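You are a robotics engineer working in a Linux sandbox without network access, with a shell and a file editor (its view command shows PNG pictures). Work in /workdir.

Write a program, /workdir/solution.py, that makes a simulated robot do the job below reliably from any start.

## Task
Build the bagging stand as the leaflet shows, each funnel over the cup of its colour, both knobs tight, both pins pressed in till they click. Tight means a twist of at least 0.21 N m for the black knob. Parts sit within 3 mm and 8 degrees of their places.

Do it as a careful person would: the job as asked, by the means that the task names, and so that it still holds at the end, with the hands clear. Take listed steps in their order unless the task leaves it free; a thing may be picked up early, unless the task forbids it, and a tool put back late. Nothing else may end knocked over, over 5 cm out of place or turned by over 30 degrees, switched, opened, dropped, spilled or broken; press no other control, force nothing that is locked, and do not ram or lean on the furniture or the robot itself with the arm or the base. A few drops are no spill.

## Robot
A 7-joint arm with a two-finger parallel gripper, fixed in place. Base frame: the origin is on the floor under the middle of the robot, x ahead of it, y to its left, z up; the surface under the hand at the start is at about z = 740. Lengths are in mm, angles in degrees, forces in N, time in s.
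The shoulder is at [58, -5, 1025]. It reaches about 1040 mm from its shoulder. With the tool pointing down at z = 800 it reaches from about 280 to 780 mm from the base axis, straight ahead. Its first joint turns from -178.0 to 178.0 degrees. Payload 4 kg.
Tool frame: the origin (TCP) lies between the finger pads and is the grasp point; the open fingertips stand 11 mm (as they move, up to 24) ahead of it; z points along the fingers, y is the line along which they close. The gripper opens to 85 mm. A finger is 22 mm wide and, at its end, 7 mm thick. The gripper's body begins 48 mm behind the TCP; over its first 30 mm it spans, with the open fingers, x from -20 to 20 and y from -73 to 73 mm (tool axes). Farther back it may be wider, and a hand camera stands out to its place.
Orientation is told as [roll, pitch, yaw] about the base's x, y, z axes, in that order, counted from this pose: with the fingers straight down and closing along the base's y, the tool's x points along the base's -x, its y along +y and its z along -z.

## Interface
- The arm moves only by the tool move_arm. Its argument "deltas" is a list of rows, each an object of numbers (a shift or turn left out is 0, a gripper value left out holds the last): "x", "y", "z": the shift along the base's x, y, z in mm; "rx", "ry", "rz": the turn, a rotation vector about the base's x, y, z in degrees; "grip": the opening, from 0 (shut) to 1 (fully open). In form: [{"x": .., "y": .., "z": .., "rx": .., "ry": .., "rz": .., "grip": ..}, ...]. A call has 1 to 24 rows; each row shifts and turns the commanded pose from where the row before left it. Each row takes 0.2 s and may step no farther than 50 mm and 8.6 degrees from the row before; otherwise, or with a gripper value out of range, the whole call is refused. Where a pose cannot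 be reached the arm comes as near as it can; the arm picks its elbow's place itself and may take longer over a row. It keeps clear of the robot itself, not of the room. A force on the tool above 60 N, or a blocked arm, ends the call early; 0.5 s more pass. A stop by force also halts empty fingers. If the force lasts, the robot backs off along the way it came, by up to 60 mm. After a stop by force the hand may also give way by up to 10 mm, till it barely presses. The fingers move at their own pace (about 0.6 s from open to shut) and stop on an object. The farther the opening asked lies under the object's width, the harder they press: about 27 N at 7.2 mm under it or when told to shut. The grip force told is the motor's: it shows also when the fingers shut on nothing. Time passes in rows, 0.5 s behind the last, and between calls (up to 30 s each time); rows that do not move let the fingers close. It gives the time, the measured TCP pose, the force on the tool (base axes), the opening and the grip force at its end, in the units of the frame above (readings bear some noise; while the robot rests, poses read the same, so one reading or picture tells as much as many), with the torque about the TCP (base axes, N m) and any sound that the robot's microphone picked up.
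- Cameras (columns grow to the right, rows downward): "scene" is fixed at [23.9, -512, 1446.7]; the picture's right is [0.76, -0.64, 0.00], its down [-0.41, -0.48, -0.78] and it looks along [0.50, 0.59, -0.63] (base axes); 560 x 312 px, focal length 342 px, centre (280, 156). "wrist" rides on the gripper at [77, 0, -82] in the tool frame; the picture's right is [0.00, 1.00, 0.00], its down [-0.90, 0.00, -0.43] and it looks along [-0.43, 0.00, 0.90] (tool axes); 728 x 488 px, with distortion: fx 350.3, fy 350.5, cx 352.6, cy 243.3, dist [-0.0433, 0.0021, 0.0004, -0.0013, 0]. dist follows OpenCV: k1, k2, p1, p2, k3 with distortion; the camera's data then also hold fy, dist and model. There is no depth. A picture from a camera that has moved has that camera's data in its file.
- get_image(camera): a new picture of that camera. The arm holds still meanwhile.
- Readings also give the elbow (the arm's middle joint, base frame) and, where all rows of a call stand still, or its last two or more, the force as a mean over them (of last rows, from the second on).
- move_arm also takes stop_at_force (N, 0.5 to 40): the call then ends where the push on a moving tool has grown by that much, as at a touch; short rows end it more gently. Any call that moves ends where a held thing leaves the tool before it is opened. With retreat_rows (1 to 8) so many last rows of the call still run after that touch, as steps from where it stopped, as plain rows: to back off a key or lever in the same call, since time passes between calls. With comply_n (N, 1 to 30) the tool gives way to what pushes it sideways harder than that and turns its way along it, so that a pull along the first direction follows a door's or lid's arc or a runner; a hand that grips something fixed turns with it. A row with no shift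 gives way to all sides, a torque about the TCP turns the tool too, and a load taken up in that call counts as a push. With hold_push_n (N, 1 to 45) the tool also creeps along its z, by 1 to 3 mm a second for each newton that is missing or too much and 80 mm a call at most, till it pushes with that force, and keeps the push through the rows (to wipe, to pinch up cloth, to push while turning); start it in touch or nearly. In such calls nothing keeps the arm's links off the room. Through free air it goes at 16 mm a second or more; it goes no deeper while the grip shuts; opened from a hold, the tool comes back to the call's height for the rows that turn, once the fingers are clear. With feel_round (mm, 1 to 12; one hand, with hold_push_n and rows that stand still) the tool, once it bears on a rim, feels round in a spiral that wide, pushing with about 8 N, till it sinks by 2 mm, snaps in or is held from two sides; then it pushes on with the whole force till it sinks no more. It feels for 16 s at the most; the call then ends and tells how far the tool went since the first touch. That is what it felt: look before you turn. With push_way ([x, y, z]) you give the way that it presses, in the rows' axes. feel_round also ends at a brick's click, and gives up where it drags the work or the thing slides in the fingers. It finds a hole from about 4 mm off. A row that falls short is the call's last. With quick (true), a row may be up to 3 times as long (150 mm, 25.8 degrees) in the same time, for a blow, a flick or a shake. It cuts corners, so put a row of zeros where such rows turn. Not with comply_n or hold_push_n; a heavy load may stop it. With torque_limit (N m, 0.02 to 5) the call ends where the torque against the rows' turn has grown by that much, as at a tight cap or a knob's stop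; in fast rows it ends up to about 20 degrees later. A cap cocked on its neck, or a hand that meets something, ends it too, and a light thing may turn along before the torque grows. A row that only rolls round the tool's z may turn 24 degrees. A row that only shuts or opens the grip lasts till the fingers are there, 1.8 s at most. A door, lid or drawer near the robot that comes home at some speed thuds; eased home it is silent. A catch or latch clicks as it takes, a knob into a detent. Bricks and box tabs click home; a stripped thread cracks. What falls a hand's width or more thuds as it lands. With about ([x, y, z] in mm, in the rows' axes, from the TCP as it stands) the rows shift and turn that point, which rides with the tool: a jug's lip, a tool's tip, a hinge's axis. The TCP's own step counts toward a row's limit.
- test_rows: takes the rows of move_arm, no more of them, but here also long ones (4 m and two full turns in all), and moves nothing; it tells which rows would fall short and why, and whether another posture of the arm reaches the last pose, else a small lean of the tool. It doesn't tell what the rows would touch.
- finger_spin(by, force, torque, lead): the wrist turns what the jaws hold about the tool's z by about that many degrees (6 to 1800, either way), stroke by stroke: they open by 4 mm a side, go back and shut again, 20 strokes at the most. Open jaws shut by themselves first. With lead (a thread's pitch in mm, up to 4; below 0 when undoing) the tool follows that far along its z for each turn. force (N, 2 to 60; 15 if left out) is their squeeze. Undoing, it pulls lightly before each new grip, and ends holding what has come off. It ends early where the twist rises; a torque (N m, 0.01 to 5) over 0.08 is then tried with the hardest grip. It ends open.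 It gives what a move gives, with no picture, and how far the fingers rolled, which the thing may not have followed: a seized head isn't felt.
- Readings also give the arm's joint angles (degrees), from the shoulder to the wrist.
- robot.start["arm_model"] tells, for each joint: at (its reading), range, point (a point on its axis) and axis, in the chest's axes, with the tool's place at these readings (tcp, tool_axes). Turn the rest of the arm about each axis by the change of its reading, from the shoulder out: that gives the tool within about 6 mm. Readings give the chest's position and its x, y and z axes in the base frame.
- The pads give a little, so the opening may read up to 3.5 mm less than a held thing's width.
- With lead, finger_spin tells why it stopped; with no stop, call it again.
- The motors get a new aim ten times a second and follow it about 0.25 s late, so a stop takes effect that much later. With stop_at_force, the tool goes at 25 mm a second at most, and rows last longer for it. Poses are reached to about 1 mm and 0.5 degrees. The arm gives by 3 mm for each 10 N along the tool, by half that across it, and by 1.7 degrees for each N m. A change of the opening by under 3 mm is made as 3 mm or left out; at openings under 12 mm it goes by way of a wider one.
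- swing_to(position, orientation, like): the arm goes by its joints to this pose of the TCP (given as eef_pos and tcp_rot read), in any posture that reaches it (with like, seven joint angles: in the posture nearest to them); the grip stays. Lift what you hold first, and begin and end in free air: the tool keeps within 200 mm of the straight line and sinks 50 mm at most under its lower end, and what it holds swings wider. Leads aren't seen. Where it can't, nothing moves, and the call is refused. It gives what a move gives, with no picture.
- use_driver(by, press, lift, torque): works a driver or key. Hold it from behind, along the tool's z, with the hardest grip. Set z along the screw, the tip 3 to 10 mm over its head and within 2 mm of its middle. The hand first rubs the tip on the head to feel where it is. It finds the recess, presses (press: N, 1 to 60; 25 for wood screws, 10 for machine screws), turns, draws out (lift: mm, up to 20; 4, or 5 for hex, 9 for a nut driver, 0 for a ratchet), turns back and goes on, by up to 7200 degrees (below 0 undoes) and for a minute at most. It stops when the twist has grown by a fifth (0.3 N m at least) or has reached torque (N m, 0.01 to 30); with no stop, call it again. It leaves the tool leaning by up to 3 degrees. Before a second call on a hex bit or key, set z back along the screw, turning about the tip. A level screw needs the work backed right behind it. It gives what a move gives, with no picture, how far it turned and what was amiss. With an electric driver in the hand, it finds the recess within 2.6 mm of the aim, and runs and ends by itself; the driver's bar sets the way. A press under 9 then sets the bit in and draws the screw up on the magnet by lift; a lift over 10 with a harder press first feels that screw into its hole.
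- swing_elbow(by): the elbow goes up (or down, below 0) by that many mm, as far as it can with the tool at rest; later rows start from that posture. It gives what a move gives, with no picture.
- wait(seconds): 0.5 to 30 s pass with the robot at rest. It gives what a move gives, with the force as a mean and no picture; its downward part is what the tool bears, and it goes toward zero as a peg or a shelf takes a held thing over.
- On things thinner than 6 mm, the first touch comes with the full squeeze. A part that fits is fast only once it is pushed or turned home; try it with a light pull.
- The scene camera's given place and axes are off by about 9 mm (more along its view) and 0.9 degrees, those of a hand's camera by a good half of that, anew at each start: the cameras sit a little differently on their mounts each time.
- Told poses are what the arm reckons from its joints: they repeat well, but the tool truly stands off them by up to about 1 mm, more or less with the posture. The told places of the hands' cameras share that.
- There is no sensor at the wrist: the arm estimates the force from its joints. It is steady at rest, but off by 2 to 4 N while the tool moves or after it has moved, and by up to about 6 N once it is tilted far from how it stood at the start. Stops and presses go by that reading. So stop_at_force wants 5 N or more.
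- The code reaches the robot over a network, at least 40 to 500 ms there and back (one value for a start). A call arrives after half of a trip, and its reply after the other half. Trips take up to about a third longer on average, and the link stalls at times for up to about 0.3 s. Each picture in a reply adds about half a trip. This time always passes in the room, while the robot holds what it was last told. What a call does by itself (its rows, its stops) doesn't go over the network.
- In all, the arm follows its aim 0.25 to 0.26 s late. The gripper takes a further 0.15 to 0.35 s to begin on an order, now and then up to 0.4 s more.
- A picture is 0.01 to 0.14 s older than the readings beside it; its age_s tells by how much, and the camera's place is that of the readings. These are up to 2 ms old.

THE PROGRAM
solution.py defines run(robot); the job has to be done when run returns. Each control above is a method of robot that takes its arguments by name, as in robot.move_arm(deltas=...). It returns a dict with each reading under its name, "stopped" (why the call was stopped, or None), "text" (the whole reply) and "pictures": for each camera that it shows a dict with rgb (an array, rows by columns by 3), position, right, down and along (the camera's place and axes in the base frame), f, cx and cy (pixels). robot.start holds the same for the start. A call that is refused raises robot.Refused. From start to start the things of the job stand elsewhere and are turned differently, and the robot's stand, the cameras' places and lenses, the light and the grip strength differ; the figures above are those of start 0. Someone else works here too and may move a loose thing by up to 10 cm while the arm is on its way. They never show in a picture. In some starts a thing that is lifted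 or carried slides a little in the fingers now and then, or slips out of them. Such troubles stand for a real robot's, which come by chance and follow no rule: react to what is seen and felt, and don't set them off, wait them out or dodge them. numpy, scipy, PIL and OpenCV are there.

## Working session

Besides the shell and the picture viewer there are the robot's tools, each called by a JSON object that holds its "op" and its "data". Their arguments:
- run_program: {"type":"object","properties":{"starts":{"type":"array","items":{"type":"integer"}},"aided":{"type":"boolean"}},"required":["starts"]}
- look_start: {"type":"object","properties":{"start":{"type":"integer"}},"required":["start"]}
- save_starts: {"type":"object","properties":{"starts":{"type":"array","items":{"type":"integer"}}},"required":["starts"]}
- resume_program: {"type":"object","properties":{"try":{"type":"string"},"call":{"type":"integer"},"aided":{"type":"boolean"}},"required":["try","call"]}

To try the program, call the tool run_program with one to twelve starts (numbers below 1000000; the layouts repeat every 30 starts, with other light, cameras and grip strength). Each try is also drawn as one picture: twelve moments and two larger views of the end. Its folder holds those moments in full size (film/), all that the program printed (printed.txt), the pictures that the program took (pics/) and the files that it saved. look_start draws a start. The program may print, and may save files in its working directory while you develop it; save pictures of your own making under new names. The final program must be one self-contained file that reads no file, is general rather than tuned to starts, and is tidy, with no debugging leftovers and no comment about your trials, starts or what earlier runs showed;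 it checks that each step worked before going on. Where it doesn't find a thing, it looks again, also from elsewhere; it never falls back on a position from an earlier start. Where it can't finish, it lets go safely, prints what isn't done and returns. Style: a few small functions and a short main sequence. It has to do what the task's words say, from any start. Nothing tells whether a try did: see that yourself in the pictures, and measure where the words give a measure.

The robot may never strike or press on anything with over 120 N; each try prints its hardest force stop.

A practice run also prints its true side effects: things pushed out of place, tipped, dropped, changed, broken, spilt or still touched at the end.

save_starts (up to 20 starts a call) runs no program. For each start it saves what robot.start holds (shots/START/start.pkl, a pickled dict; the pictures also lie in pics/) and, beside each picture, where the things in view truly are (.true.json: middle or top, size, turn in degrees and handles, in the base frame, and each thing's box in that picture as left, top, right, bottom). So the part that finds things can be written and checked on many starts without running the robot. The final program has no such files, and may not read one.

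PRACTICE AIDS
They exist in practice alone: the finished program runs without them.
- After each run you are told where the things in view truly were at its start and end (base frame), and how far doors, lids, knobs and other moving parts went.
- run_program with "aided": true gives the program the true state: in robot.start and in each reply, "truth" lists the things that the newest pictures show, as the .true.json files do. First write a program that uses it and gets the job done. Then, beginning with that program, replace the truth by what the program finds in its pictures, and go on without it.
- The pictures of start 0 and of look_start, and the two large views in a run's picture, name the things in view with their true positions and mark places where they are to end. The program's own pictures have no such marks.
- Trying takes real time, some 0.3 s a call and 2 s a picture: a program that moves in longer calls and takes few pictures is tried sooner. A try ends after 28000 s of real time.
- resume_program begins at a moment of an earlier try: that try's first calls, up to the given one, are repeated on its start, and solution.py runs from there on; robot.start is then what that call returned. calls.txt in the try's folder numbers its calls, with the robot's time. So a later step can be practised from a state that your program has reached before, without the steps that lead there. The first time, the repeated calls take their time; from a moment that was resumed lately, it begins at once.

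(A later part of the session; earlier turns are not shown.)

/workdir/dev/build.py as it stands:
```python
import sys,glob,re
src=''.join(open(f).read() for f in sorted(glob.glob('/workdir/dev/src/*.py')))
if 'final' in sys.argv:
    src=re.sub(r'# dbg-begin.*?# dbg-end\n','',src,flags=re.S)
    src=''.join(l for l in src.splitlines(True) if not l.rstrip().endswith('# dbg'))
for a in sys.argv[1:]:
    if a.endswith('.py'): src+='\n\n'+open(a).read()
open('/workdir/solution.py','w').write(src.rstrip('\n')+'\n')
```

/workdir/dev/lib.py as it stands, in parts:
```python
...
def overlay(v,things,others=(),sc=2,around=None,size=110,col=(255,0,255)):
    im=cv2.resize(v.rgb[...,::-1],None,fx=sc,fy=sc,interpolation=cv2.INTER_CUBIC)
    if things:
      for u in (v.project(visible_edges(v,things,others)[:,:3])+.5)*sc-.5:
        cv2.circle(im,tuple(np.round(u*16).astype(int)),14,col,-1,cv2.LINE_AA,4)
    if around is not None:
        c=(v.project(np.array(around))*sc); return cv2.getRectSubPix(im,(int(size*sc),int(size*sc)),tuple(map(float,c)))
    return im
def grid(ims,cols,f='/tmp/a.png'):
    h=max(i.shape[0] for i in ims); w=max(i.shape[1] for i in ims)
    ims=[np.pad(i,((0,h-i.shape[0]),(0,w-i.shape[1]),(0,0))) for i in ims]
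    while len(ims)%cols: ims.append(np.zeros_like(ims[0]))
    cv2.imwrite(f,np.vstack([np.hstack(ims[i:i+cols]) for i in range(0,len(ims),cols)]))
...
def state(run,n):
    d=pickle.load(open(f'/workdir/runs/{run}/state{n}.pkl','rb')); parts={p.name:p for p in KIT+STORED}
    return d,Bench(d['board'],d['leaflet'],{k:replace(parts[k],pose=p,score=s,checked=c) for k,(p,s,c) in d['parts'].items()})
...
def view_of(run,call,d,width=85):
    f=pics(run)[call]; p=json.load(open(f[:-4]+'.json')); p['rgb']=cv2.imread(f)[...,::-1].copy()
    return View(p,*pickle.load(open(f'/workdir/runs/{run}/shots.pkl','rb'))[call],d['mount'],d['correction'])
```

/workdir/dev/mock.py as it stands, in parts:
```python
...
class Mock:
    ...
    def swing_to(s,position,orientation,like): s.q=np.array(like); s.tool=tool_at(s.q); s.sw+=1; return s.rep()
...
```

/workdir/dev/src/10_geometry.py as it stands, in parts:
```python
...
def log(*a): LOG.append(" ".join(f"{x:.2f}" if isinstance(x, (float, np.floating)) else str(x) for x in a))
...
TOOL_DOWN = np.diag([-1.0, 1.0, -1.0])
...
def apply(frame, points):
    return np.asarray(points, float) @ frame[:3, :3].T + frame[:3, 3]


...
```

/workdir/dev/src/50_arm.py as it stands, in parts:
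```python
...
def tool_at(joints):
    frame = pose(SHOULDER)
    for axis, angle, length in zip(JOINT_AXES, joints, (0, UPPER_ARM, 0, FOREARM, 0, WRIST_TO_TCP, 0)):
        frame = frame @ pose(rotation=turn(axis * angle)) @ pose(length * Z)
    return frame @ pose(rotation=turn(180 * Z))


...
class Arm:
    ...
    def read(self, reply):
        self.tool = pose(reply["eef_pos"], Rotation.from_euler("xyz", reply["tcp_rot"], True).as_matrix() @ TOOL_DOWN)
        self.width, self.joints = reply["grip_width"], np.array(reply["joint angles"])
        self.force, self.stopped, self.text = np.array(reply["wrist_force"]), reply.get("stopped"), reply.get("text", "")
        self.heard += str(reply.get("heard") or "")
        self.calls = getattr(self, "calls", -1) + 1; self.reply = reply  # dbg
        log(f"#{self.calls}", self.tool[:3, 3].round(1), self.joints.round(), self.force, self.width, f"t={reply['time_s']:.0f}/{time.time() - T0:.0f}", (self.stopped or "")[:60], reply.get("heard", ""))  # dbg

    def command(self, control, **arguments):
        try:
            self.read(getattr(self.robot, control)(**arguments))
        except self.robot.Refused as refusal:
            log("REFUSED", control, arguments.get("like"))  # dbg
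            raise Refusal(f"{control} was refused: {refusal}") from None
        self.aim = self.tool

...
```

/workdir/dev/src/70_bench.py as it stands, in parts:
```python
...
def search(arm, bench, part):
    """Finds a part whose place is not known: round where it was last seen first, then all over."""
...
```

```bash
cd /workdir && cat > dev/show.py <<'E'
import sys,re
run,pat,b,a=sys.argv[1],sys.argv[2],int(sys.argv[3]),int(sys.argv[4]); mx=int(sys.argv[5]) if len(sys.argv)>5 else 99
L=[l.rstrip() for l in open(f'/workdir/runs/{run}/log.txt') if not l.rstrip().endswith('look') and not l.startswith(('swung','board'))]
last=-1
for i in [i for i,l in enumerate(L) if re.search(pat,l)][:mx]:
    if i-b>last+1: print('..')
    for l in L[max(i-b,last+1):i+a+1]:
        l=re.sub(r'(\d)\.\d{3,}',r'\1',l); l=re.sub(r'\.(?=[ \]])','',l); l=re.sub(r' +',' ',l)
        if l.startswith('#') and 'F' not in sys.argv: l=re.sub(r'(\] \[.*?\]) \[.*?\]',r'\1',l,1)
        print(l[:135])
    last=max(last,i+a)
E
python dev/show.py 027_start130 TROUBLE.stopped 5 9 | tail -16; python dev/show.py 027_start134 REFUSED 3 1; python dev/show.py 027_start138 REFUSED 3 1 7
```

```text
..
#433 [347.9 105 809 ] [-25 31 -31 138 153 -12 -3] 33.60 t=824/1646
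#434 [350.2 118.5 771 ] [-22 40 -32 139 152 -2 -2] 33.60 t=826/1648
#435 [350.1 118.4 771.1] [-22 40 -32 139 152 -2 -2] 18.10 t=828/1653
#436 [349.7 118.4 795.9] [-22 34 -31 138 150 -8 -2] 18.10 t=829/1656
#437 [345.7 220.9 870.8] [ 30 16 3 131 148 -24 -68] 0.00 t=831/1660 stopped in row 9: the held thing left the tool; the commande thud
TROUBLE stopped on the way: stopped in row 9: the held thing left the tool; the commanded pose is now the measured one
#438 [345.4 220.9 871 ] [ 30 16 2 131 148 -24 -68] 24.90 t=832/1661
#439 [344.8 220.3 911.6] [ 34 10 7 127 156 -32 -75] 24.90 t=834/1662
#440 [265.5 253.4 987 ] [ 108 90 160 131 121 -112 -109] 85.10 t=841/1666
#441 [265.1 253.2 986.9] [ 108 90 160 132 121 -112 -108] 85.10 t=842/1667
straighten [ 108 90 160 132 121 -112 -108] [ 82 -1 0 131 46 50 -75] 0 45
#442 [433.5 211.5 938.5] [103 55 108 133 100 -54 -98] 85.10 t=845/1669
#443 [424.9 271.1 891.3] [ 92 28 56 133 72 -4 -86] 85.10 t=849/1671
#444 [265.7 253.7 986.6] [ 86 -1 4 131 46 50 -75] 85.10 t=852/1673
#445 [265.8 253.8 986.5] [ 86 -1 4 131 46 50 -75] 85.10 t=853/1674
..
#61 [111.9 349.6 925.5] [ 55 68 -111 135 78 117 -118] 85.30 t=151/253
straighten [ 55 68 -111 135 78 117 -118] [117 9 7 136 59 36 -87] 0 45
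#62 [101.2 306.2 866.6] [ 88 39 -50 134 69 76 -102] 85.30 t=155/256
REFUSED swing_to [116, 9, 7.0, 136, 59, 36, -86]
#63 [101.5 307.2 866.7] [ 87 40 -50 134 69 76 -102] 85.30 t=157/258
#64 [101.6 306.9 926.9] [ 72 40 -74 130 64 92 -96] 85.30 t=159/260
straighten [ 72 40 -74 130 64 92 -96] [117 9 7 136 59 36 -87] 0 45
REFUSED swing_to [94, 24, -33.4, 133, 61, 64, -91]
#65 [101.3 307 926.5] [ 73 40 -74 130 64 92 -96] 85.30 t=160/261
#66 [101.3 307 926.5] [ 73 40 -74 130 64 92 -96] 85.30 t=162/262
straighten [ 73 40 -74 130 64 92 -96] [109 5 0 134 52 37 -78] 0 45
REFUSED swing_to [90, 22, -36.75, 132, 58, 64, -87]
#67 [101.3 307 926.5] [ 73 40 -74 130 64 92 -96] 85.30 t=163/263
straighten [ 73 40 -74 130 64 92 -96] [109 5 0 134 52 37 -78] 0 45
REFUSED swing_to [90, 22, -36.75, 132, 58, 64, -87]
#68 [101.3 307 926.5] [ 73 40 -74 130 64 92 -96] 85.30 t=165/265
#69 [101.3 307 926.5] [ 73 40 -74 130 64 92 -96] 85.30 t=166/266
straighten [ 73 40 -74 130 64 92 -96] [107 -3 0 127 37 45 -60] 0 45
REFUSED swing_to [90, 18, -36.75, 128, 50, 68, -78]
#70 [101.3 307 926.5] [ 73 40 -74 130 64 92 -96] 85.30 t=168/267
straighten [ 73 40 -74 130 64 92 -96] [107 -3 0 127 37 45 -60] 0 45
REFUSED swing_to [90, 18, -36.75, 128, 50, 68, -78]
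#71 [101.3 307 926.5] [ 73 40 -74 130 64 92 -96] 85.30 t=170/269
..
straighten [ 41 68 -80 102 -90 -110 175] [86 31 7 93 35 65 67] 40 25.02
#251 [ 280.9 535.9 1270.8] [ 51 24 -64 99 -74 -87 161] 29.30 t=605/1139
#252 [ 42.4 673.7 1381.4] [ 66 11 -34 96 -28 -22 122] 29.30 t=611/1150
REFUSED swing_to [80, -4, -3, 93, 19, 42, 80]
#253 [ 174.2 548.9 1123.7] [138 9 61 105 3 26 89] 29.30 t=619/1164
straighten [138 9 61 105 3 26 89] [86 31 7 93 35 65 67] 0 45
REFUSED swing_to [86, 31, 7.0, 92, 35, 64, 67]
#254 [299.2 429.2 819.6] [ 88 44 9 100 40 48 54] 29.30 t=625/1176
..
#65 [ 86.9 370.8 935.3] [ 56 68 -112 133 81 115 -109] 85.20 t=129/221
straighten [ 56 68 -112 133 81 115 -109] [127 10 7 137 60 36 -89] 0 45
#66 [ 44.3 333.8 864.1] [ 82 48 -68 132 76 86 -102] 85.20 t=132/224
REFUSED swing_to [103, 29, -32, 135, 67, 62, -95]
#67 [ 44.3 334.8 865.8] [ 80 47 -69 133 76 85 -103] 85.20 t=132/224
#68 [ 44.2 335 926 ] [ 73 58 -96 129 71 111 -102] 85.20 t=135/226
straighten [ 73 58 -96 129 71 111 -102] [127 10 7 137 60 36 -89] 0 45
REFUSED swing_to [99, 34, -44.4, 132, 65, 73, -95]
#69 [ 44.1 335 925.6] [ 73 58 -96 129 71 111 -102] 85.20 t=136/227
#70 [ 44.1 335 925.7] [ 73 58 -96 129 71 111 -102] 85.20 t=136/228
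straighten [ 73 58 -96 129 71 111 -102] [125 6 7 135 52 36 -79] 0 45
REFUSED swing_to [99, 32, -44.3, 131, 61, 73, -90]
#71 [ 44.1 335 925.7] [ 73 58 -96 129 71 111 -102] 85.20 t=137/229
straighten [ 73 58 -96 129 71 111 -102] [125 6 7 135 52 36 -79] 0 45
REFUSED swing_to [99, 32, -44.3, 131, 61, 73, -90]
#72 [ 44.1 335 925.7] [ 73 58 -96 129 71 111 -102] 85.20 t=138/230
#73 [ 44.1 335 925.7] [ 73 58 -96 129 71 111 -102] 85.20 t=139/230
straighten [ 73 58 -96 129 71 111 -102] [117 -3 0 127 38 45 -62] 0 45
REFUSED swing_to [95, 27, -47.8, 128, 54, 77, -82]
#74 [ 44.1 335 925.7] [ 73 58 -96 129 71 111 -102] 85.20 t=140/231
straighten [ 73 58 -96 129 71 111 -102] [117 -3 0 127 38 45 -62] 0 45
REFUSED swing_to [95, 27, -47.8, 128, 54, 77, -82]
#75 [ 44.1 335 925.7] [ 73 58 -96 129 71 111 -102] 85.20 t=141/232
..
#386 [239.3 482.8 926.8] [ 50 70 -92 92 -88 -117 176] 55.60 t=702/1360
#387 [238.4 482.7 928.9] [ 50 70 -92 91 -88 -118 176] 55.60 t=703/1361
straighten [ 50 70 -92 91 -88 -118 176] [96 42 7 66 29 84 68] 56 28.01
REFUSED swing_to [56, 10, -79, 88, -73, -92, 162]
#388 [238.5 482.7 928.9] [ 50 70 -92 91 -88 -118 176] 55.60 t=704/1363/workdir/dev/show.py:9: DeprecationWarning: 'count' is passed as positional argument
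  if l.startswith('#') and 'F' not in sys.argv: l=re.sub(r'(\] \[.*?\]) \[.*?\]',r'\1',l,1)
/workdir/dev/show.py:9: DeprecationWarning: 'count' is passed as positional argument
  if l.startswith('#') and 'F' not in sys.argv: l=re.sub(r'(\] \[.*?\]) \[.*?\]',r'\1',l,1)
/workdir/dev/show.py:9: DeprecationWarning: 'count' is passed as positional argument
  if l.startswith('#') and 'F' not in sys.argv: l=re.sub(r'(\] \[.*?\]) \[.*?\]',r'\1',l,1)
```

```bash
cd /workdir && python - <<'E'
exec(open('/workdir/dev/lib.py').read())
run='027_start122'; d,b=state(run,13); ims=[]
for c in (348,355,357,359):
    v=view_of(run,c,d); ims.append(overlay(v,[],[],4,apply(v.tool,(0,0,35)),110))
grid(ims,4)
E
```

```text
(no output)
```

View /tmp/a.png

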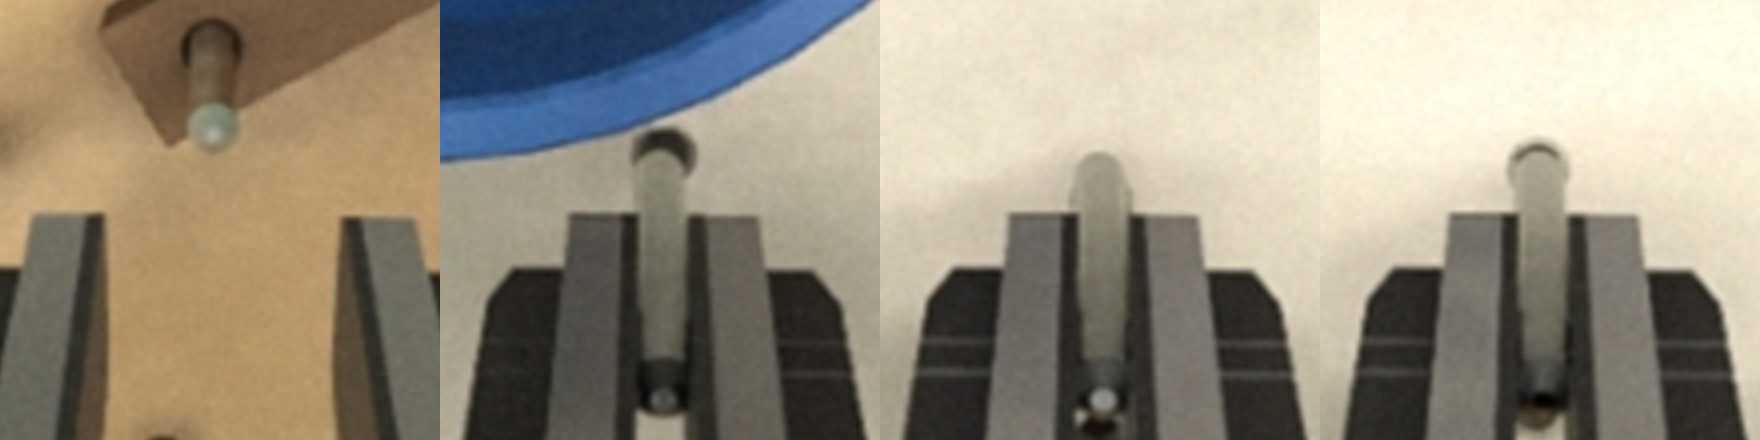

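```bash
cd /workdir && sed -i 's/l,1)/l,count=1)/' dev/show.py && cat runs/027*/log.txt | grep '^held' | tr -d '[]' | awk '{if ($3*$3+$4*$4+$5*$5>9 || $7*$7>9) print}' | cut -c1-110; cat > dev/x6.py <<'E'
def tryswing(q):
    q=np.array(q,float); t=tool_at(q); a=Rotation.from_matrix(t[:3,:3]@TOOL_DOWN).as_euler("xyz",True)
    try: arm.read(robot.swing_to(position=t[:3,3].tolist(),orientation=a.tolist(),like=q.tolist())); arm.aim=arm.tool; log("ok",q,arm.joints.round())
    except robot.Refused as e: log("no",q,str(e))
r=robot.test_rows(deltas=[dict(x=300,y=-50,z=0)]); log({k:v for k,v in r.items() if k!='pictures'})
r=robot.test_rows(deltas=[dict(x=900,y=-50,z=0)]); log({k:v for k,v in r.items() if k!='pictures'})
arm.command("swing_elbow",by=400); log(arm.text[:300].replace("\n","|"))
arm.command("swing_elbow",by=400)
tryswing([117,9,7,136,59,36,-87])
tryswing([94,24,-33,133,61,64,-91])
tryswing([107,-3,0,127,37,45,-60])
tryswing([90,10,0,120,37,45,-60])
tryswing([117,9,7,125,59,36,-87])
tryswing([117,9,7,136,59,36,0])
tryswing([117,9,7,136,59,36,-87])
tryswing([60,9,7,136,59,36,-87])
E
echo "dict(stop=0,resume='027_start134/state2.pkl',call=61,then='/workdir/dev/x6.py')" > options.txt; python dev/build.py; sed -n '58,63p' runs/027_start134/calls.txt; grep 'state2 ' runs/027_start134/log.txt
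```

```text
held 0.64  0.8  -0.07 -0.34  0.   -6.64  0.01 | truth -0.  -0.2 -0.2 tilt 0
held 0.56 1.59 0.14 0.6  -0.01  8.86 -0.05 | truth -0.2 -0.3 -1.3 tilt 1
held 0.59 -1.5   0.48  6.06   0.01 -13.37   0.03 | truth 1.4 1.9 6.7 tilt 1
held 0.75  4.46 -0.61  6.04 -0.06 -4.14 -0.3  | truth -4.3 -5.5 10.8 tilt 14
held 0.52 -2.36 -0.03  5.09  0.   -4.06  0.   | truth 2.1 3.4 4.2 tilt 0
held 0.73  0.03 -0.96  0.58 -0.05 15.8   0.14 | truth -0.  -0.9  5.5 tilt 163
58 141.7 s move_arm
59 142.2 s get_image
60 148.4 s move_arm
61 151.0 s move_arm
62 154.9 s swing_to
63 156.6 s move_arm
=== state2 at call 59 time 141.70 real 246
```

{"op": "resume_program", "data": {"try": "027_start134", "call": 61, "aided": true}}

```text
start 134: the program ran to its end; ended at 168 s after 13 calls; force stops 0; side effects: none; picture: runs/028_start134/film.png
truly, at the start (base frame, mm): funnel bridge middle [304.0, 276.0, 765.0], turned -45.0 degrees; blue catch cup middle [251.0, 513.0, 777.0], turned -45.0 degrees; blue stand funnel middle [228.0, 764.0, 761.0], turned -168.0 degrees; yellow catch cup middle [315.0, 576.0, 777.0], turned -45.0 degrees; yellow stand funnel middle [106.0, 467.0, 780.0], turned -60.0 degrees; red catch cup middle [149.0, 377.0, 775.0], turned -159.0 degrees; red stand funnel middle [146.0, 624.0, 779.0], turned -128.0 degrees; spacer tube middle [681.0, 152.0, 784.0], turned 82.0 degrees; thick washer middle [696.0, 258.0, 750.0], turned -151.0 degrees; spacer tube middle [614.0, 201.0, 784.0], turned -6.0 degrees; thick washer middle [609.0, 319.0, 753.0], turned -46.0 degrees; bag pad middle [481.0, 85.0, 762.0], turned -45.0 degrees; brass keeper bar middle [622.0, 56.0, 750.0], turned 136.0 degrees; black knob middle [767.0, 217.0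, 754.0], turned 133.0 degrees; black knob middle [513.0, 190.0, 758.0], turned 173.0 degrees; bag pin middle [670.0, 235.0, 777.0], turned -45.0 degrees
truly, at the end (base frame, mm): funnel bridge middle [304.0, 276.0, 765.0], turned -45.0 degrees; blue catch cup middle [392.0, 467.0, 779.0], turned -10.0 degrees; blue stand funnel middle [228.0, 764.0, 761.0], turned -168.0 degrees; yellow catch cup middle [443.0, 416.0, 779.0], turned -71.0 degrees; yellow stand funnel middle [106.0, 467.0, 780.0], turned -60.0 degrees; red catch cup middle [149.0, 377.0, 775.0], turned -159.0 degrees; spacer tube middle [681.0, 152.0, 784.0], turned 82.0 degrees; thick washer middle [696.0, 258.0, 750.0], turned -151.0 degrees; spacer tube middle [614.0, 201.0, 784.0], turned -6.0 degrees; thick washer middle [609.0, 319.0, 753.0], turned -46.0 degrees; bag pad middle [481.0, 85.0, 762.0], turned -45.0 degrees; brass keeper bar middle [622.0, 56.0, 750.0], turned 136.0 degrees; black knob middle [767.0, 217.0, 754.0], turned 133.0 degrees; black knob middle [513.0, 190.0, 758.0], turned 172.0 degrees; bag pin middle [670.0, 235.0, 777.0], turned -45.0 degrees; bagging stand work board middle [375.0, 347.0, 755.0], turned -45.0 degrees
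```

```bash
cd /workdir; grep -v look runs/028_start134/log.txt | cut -c1-400 | tail -60; cat options.txt
```

```text
#0 [112.1 349.4 925.6] [  55.   68. -111.  135.   78.  117. -118.] [-0.6  0.7 -1.2] 85.30 t=151/126  
=== state2 at call 61 time 151.00 real 126
{'stopped': None, 'text': 'every row is in reach', 'every row is in reach': '', 'truth': [{'name': 'funnel bridge', 'centre': [304.0, 276.0, 765.0], 'size': [276.0, 48.0, 8.0], 'yaw': -45.0, 'tilt': 0, 'foot_top_z': [761.0, 769.0]}, {'name': 'blue catch cup', 'centre': [392.0, 467.0, 779.0], 'size': [41.0, 41.0, 52.0], 'yaw': -10.0, 'tilt': 0, 'foot_top_z': [753.0, 805.0]}, {'name': 'blue stand fu
{'stopped': None, 'text': 'would fall short: row 1 (row 1: joint 4 at its end (1 is at the shoulder); short by 132.0 mm and 0.0 degrees; no clear posture reaches the last pose from here)', 'would fall short': 'row 1 (row 1: joint 4 at its end (1 is at the shoulder); short by 132.0 mm and 0.0 degrees; no clear posture reaches the last pose from here)', 'truth': [{'name': 'funnel bridge', 'centre': 
#62 [111.8 349.4 925.3] [  56.   68. -111.  135.   78.  117. -118.] [-0.7  0.6 -1. ] 85.30 t=154/128  
time_s: 154.0|eef_pos: [111.8, 349.4, 925.3]|tcp_rot: [17.8, 28.7, -103.4]|wrist_force: [-0.7, 0.6, -1.0]|ft_torque: [-0.37, -0.18, -0.16]|grip_width: 85.3|finger_force: 0.1|joint angles: [55.5, 68.2, -110.8, 134.6, 77.7, 117.2, -117.7]|elbow: [291.9, 311.9, 1186.9]|out of reach, approached as far a
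#63 [111.8 349.4 925.3] [  56.   68. -111.  135.   78.  117. -118.] [-0.6  0.6 -0.9] 85.30 t=155/129  
no [117.   9.   7. 136.  59.  36. -87.] it found no way there; nothing moved
no [ 94.  24. -33. 133.  61.  64. -91.] it found no way there; nothing moved
no [107.  -3.   0. 127.  37.  45. -60.] it found no way there; nothing moved
#64 [191.9 369.5 962.7] [ 87.  10.  -3. 120.  37.  46. -60.] [0.8 0.  1.2] 85.30 t=164/134  
ok [ 90.  10.   0. 120.  37.  45. -60.] [ 87.  10.  -3. 120.  37.  46. -60.]
no [117.   9.   7. 125.  59.  36. -87.] it found no way there; nothing moved
no [117.   9.   7. 136.  59.  36.   0.] it found no way there; nothing moved
no [117.   9.   7. 136.  59.  36. -87.] it found no way there; nothing moved
#65 [374.8 155.3 927.9] [ 62.   8.  10. 136.  59.  35. -86.] [ 0.4  1.3 -1.7] 85.30 t=168/136  
ok [ 60.   9.   7. 136.  59.  36. -87.] [ 62.   8.  10. 136.  59.  35. -86.]
dict(stop=0,resume='027_start134/state2.pkl',call=61,then='/workdir/dev/x6.py')
```

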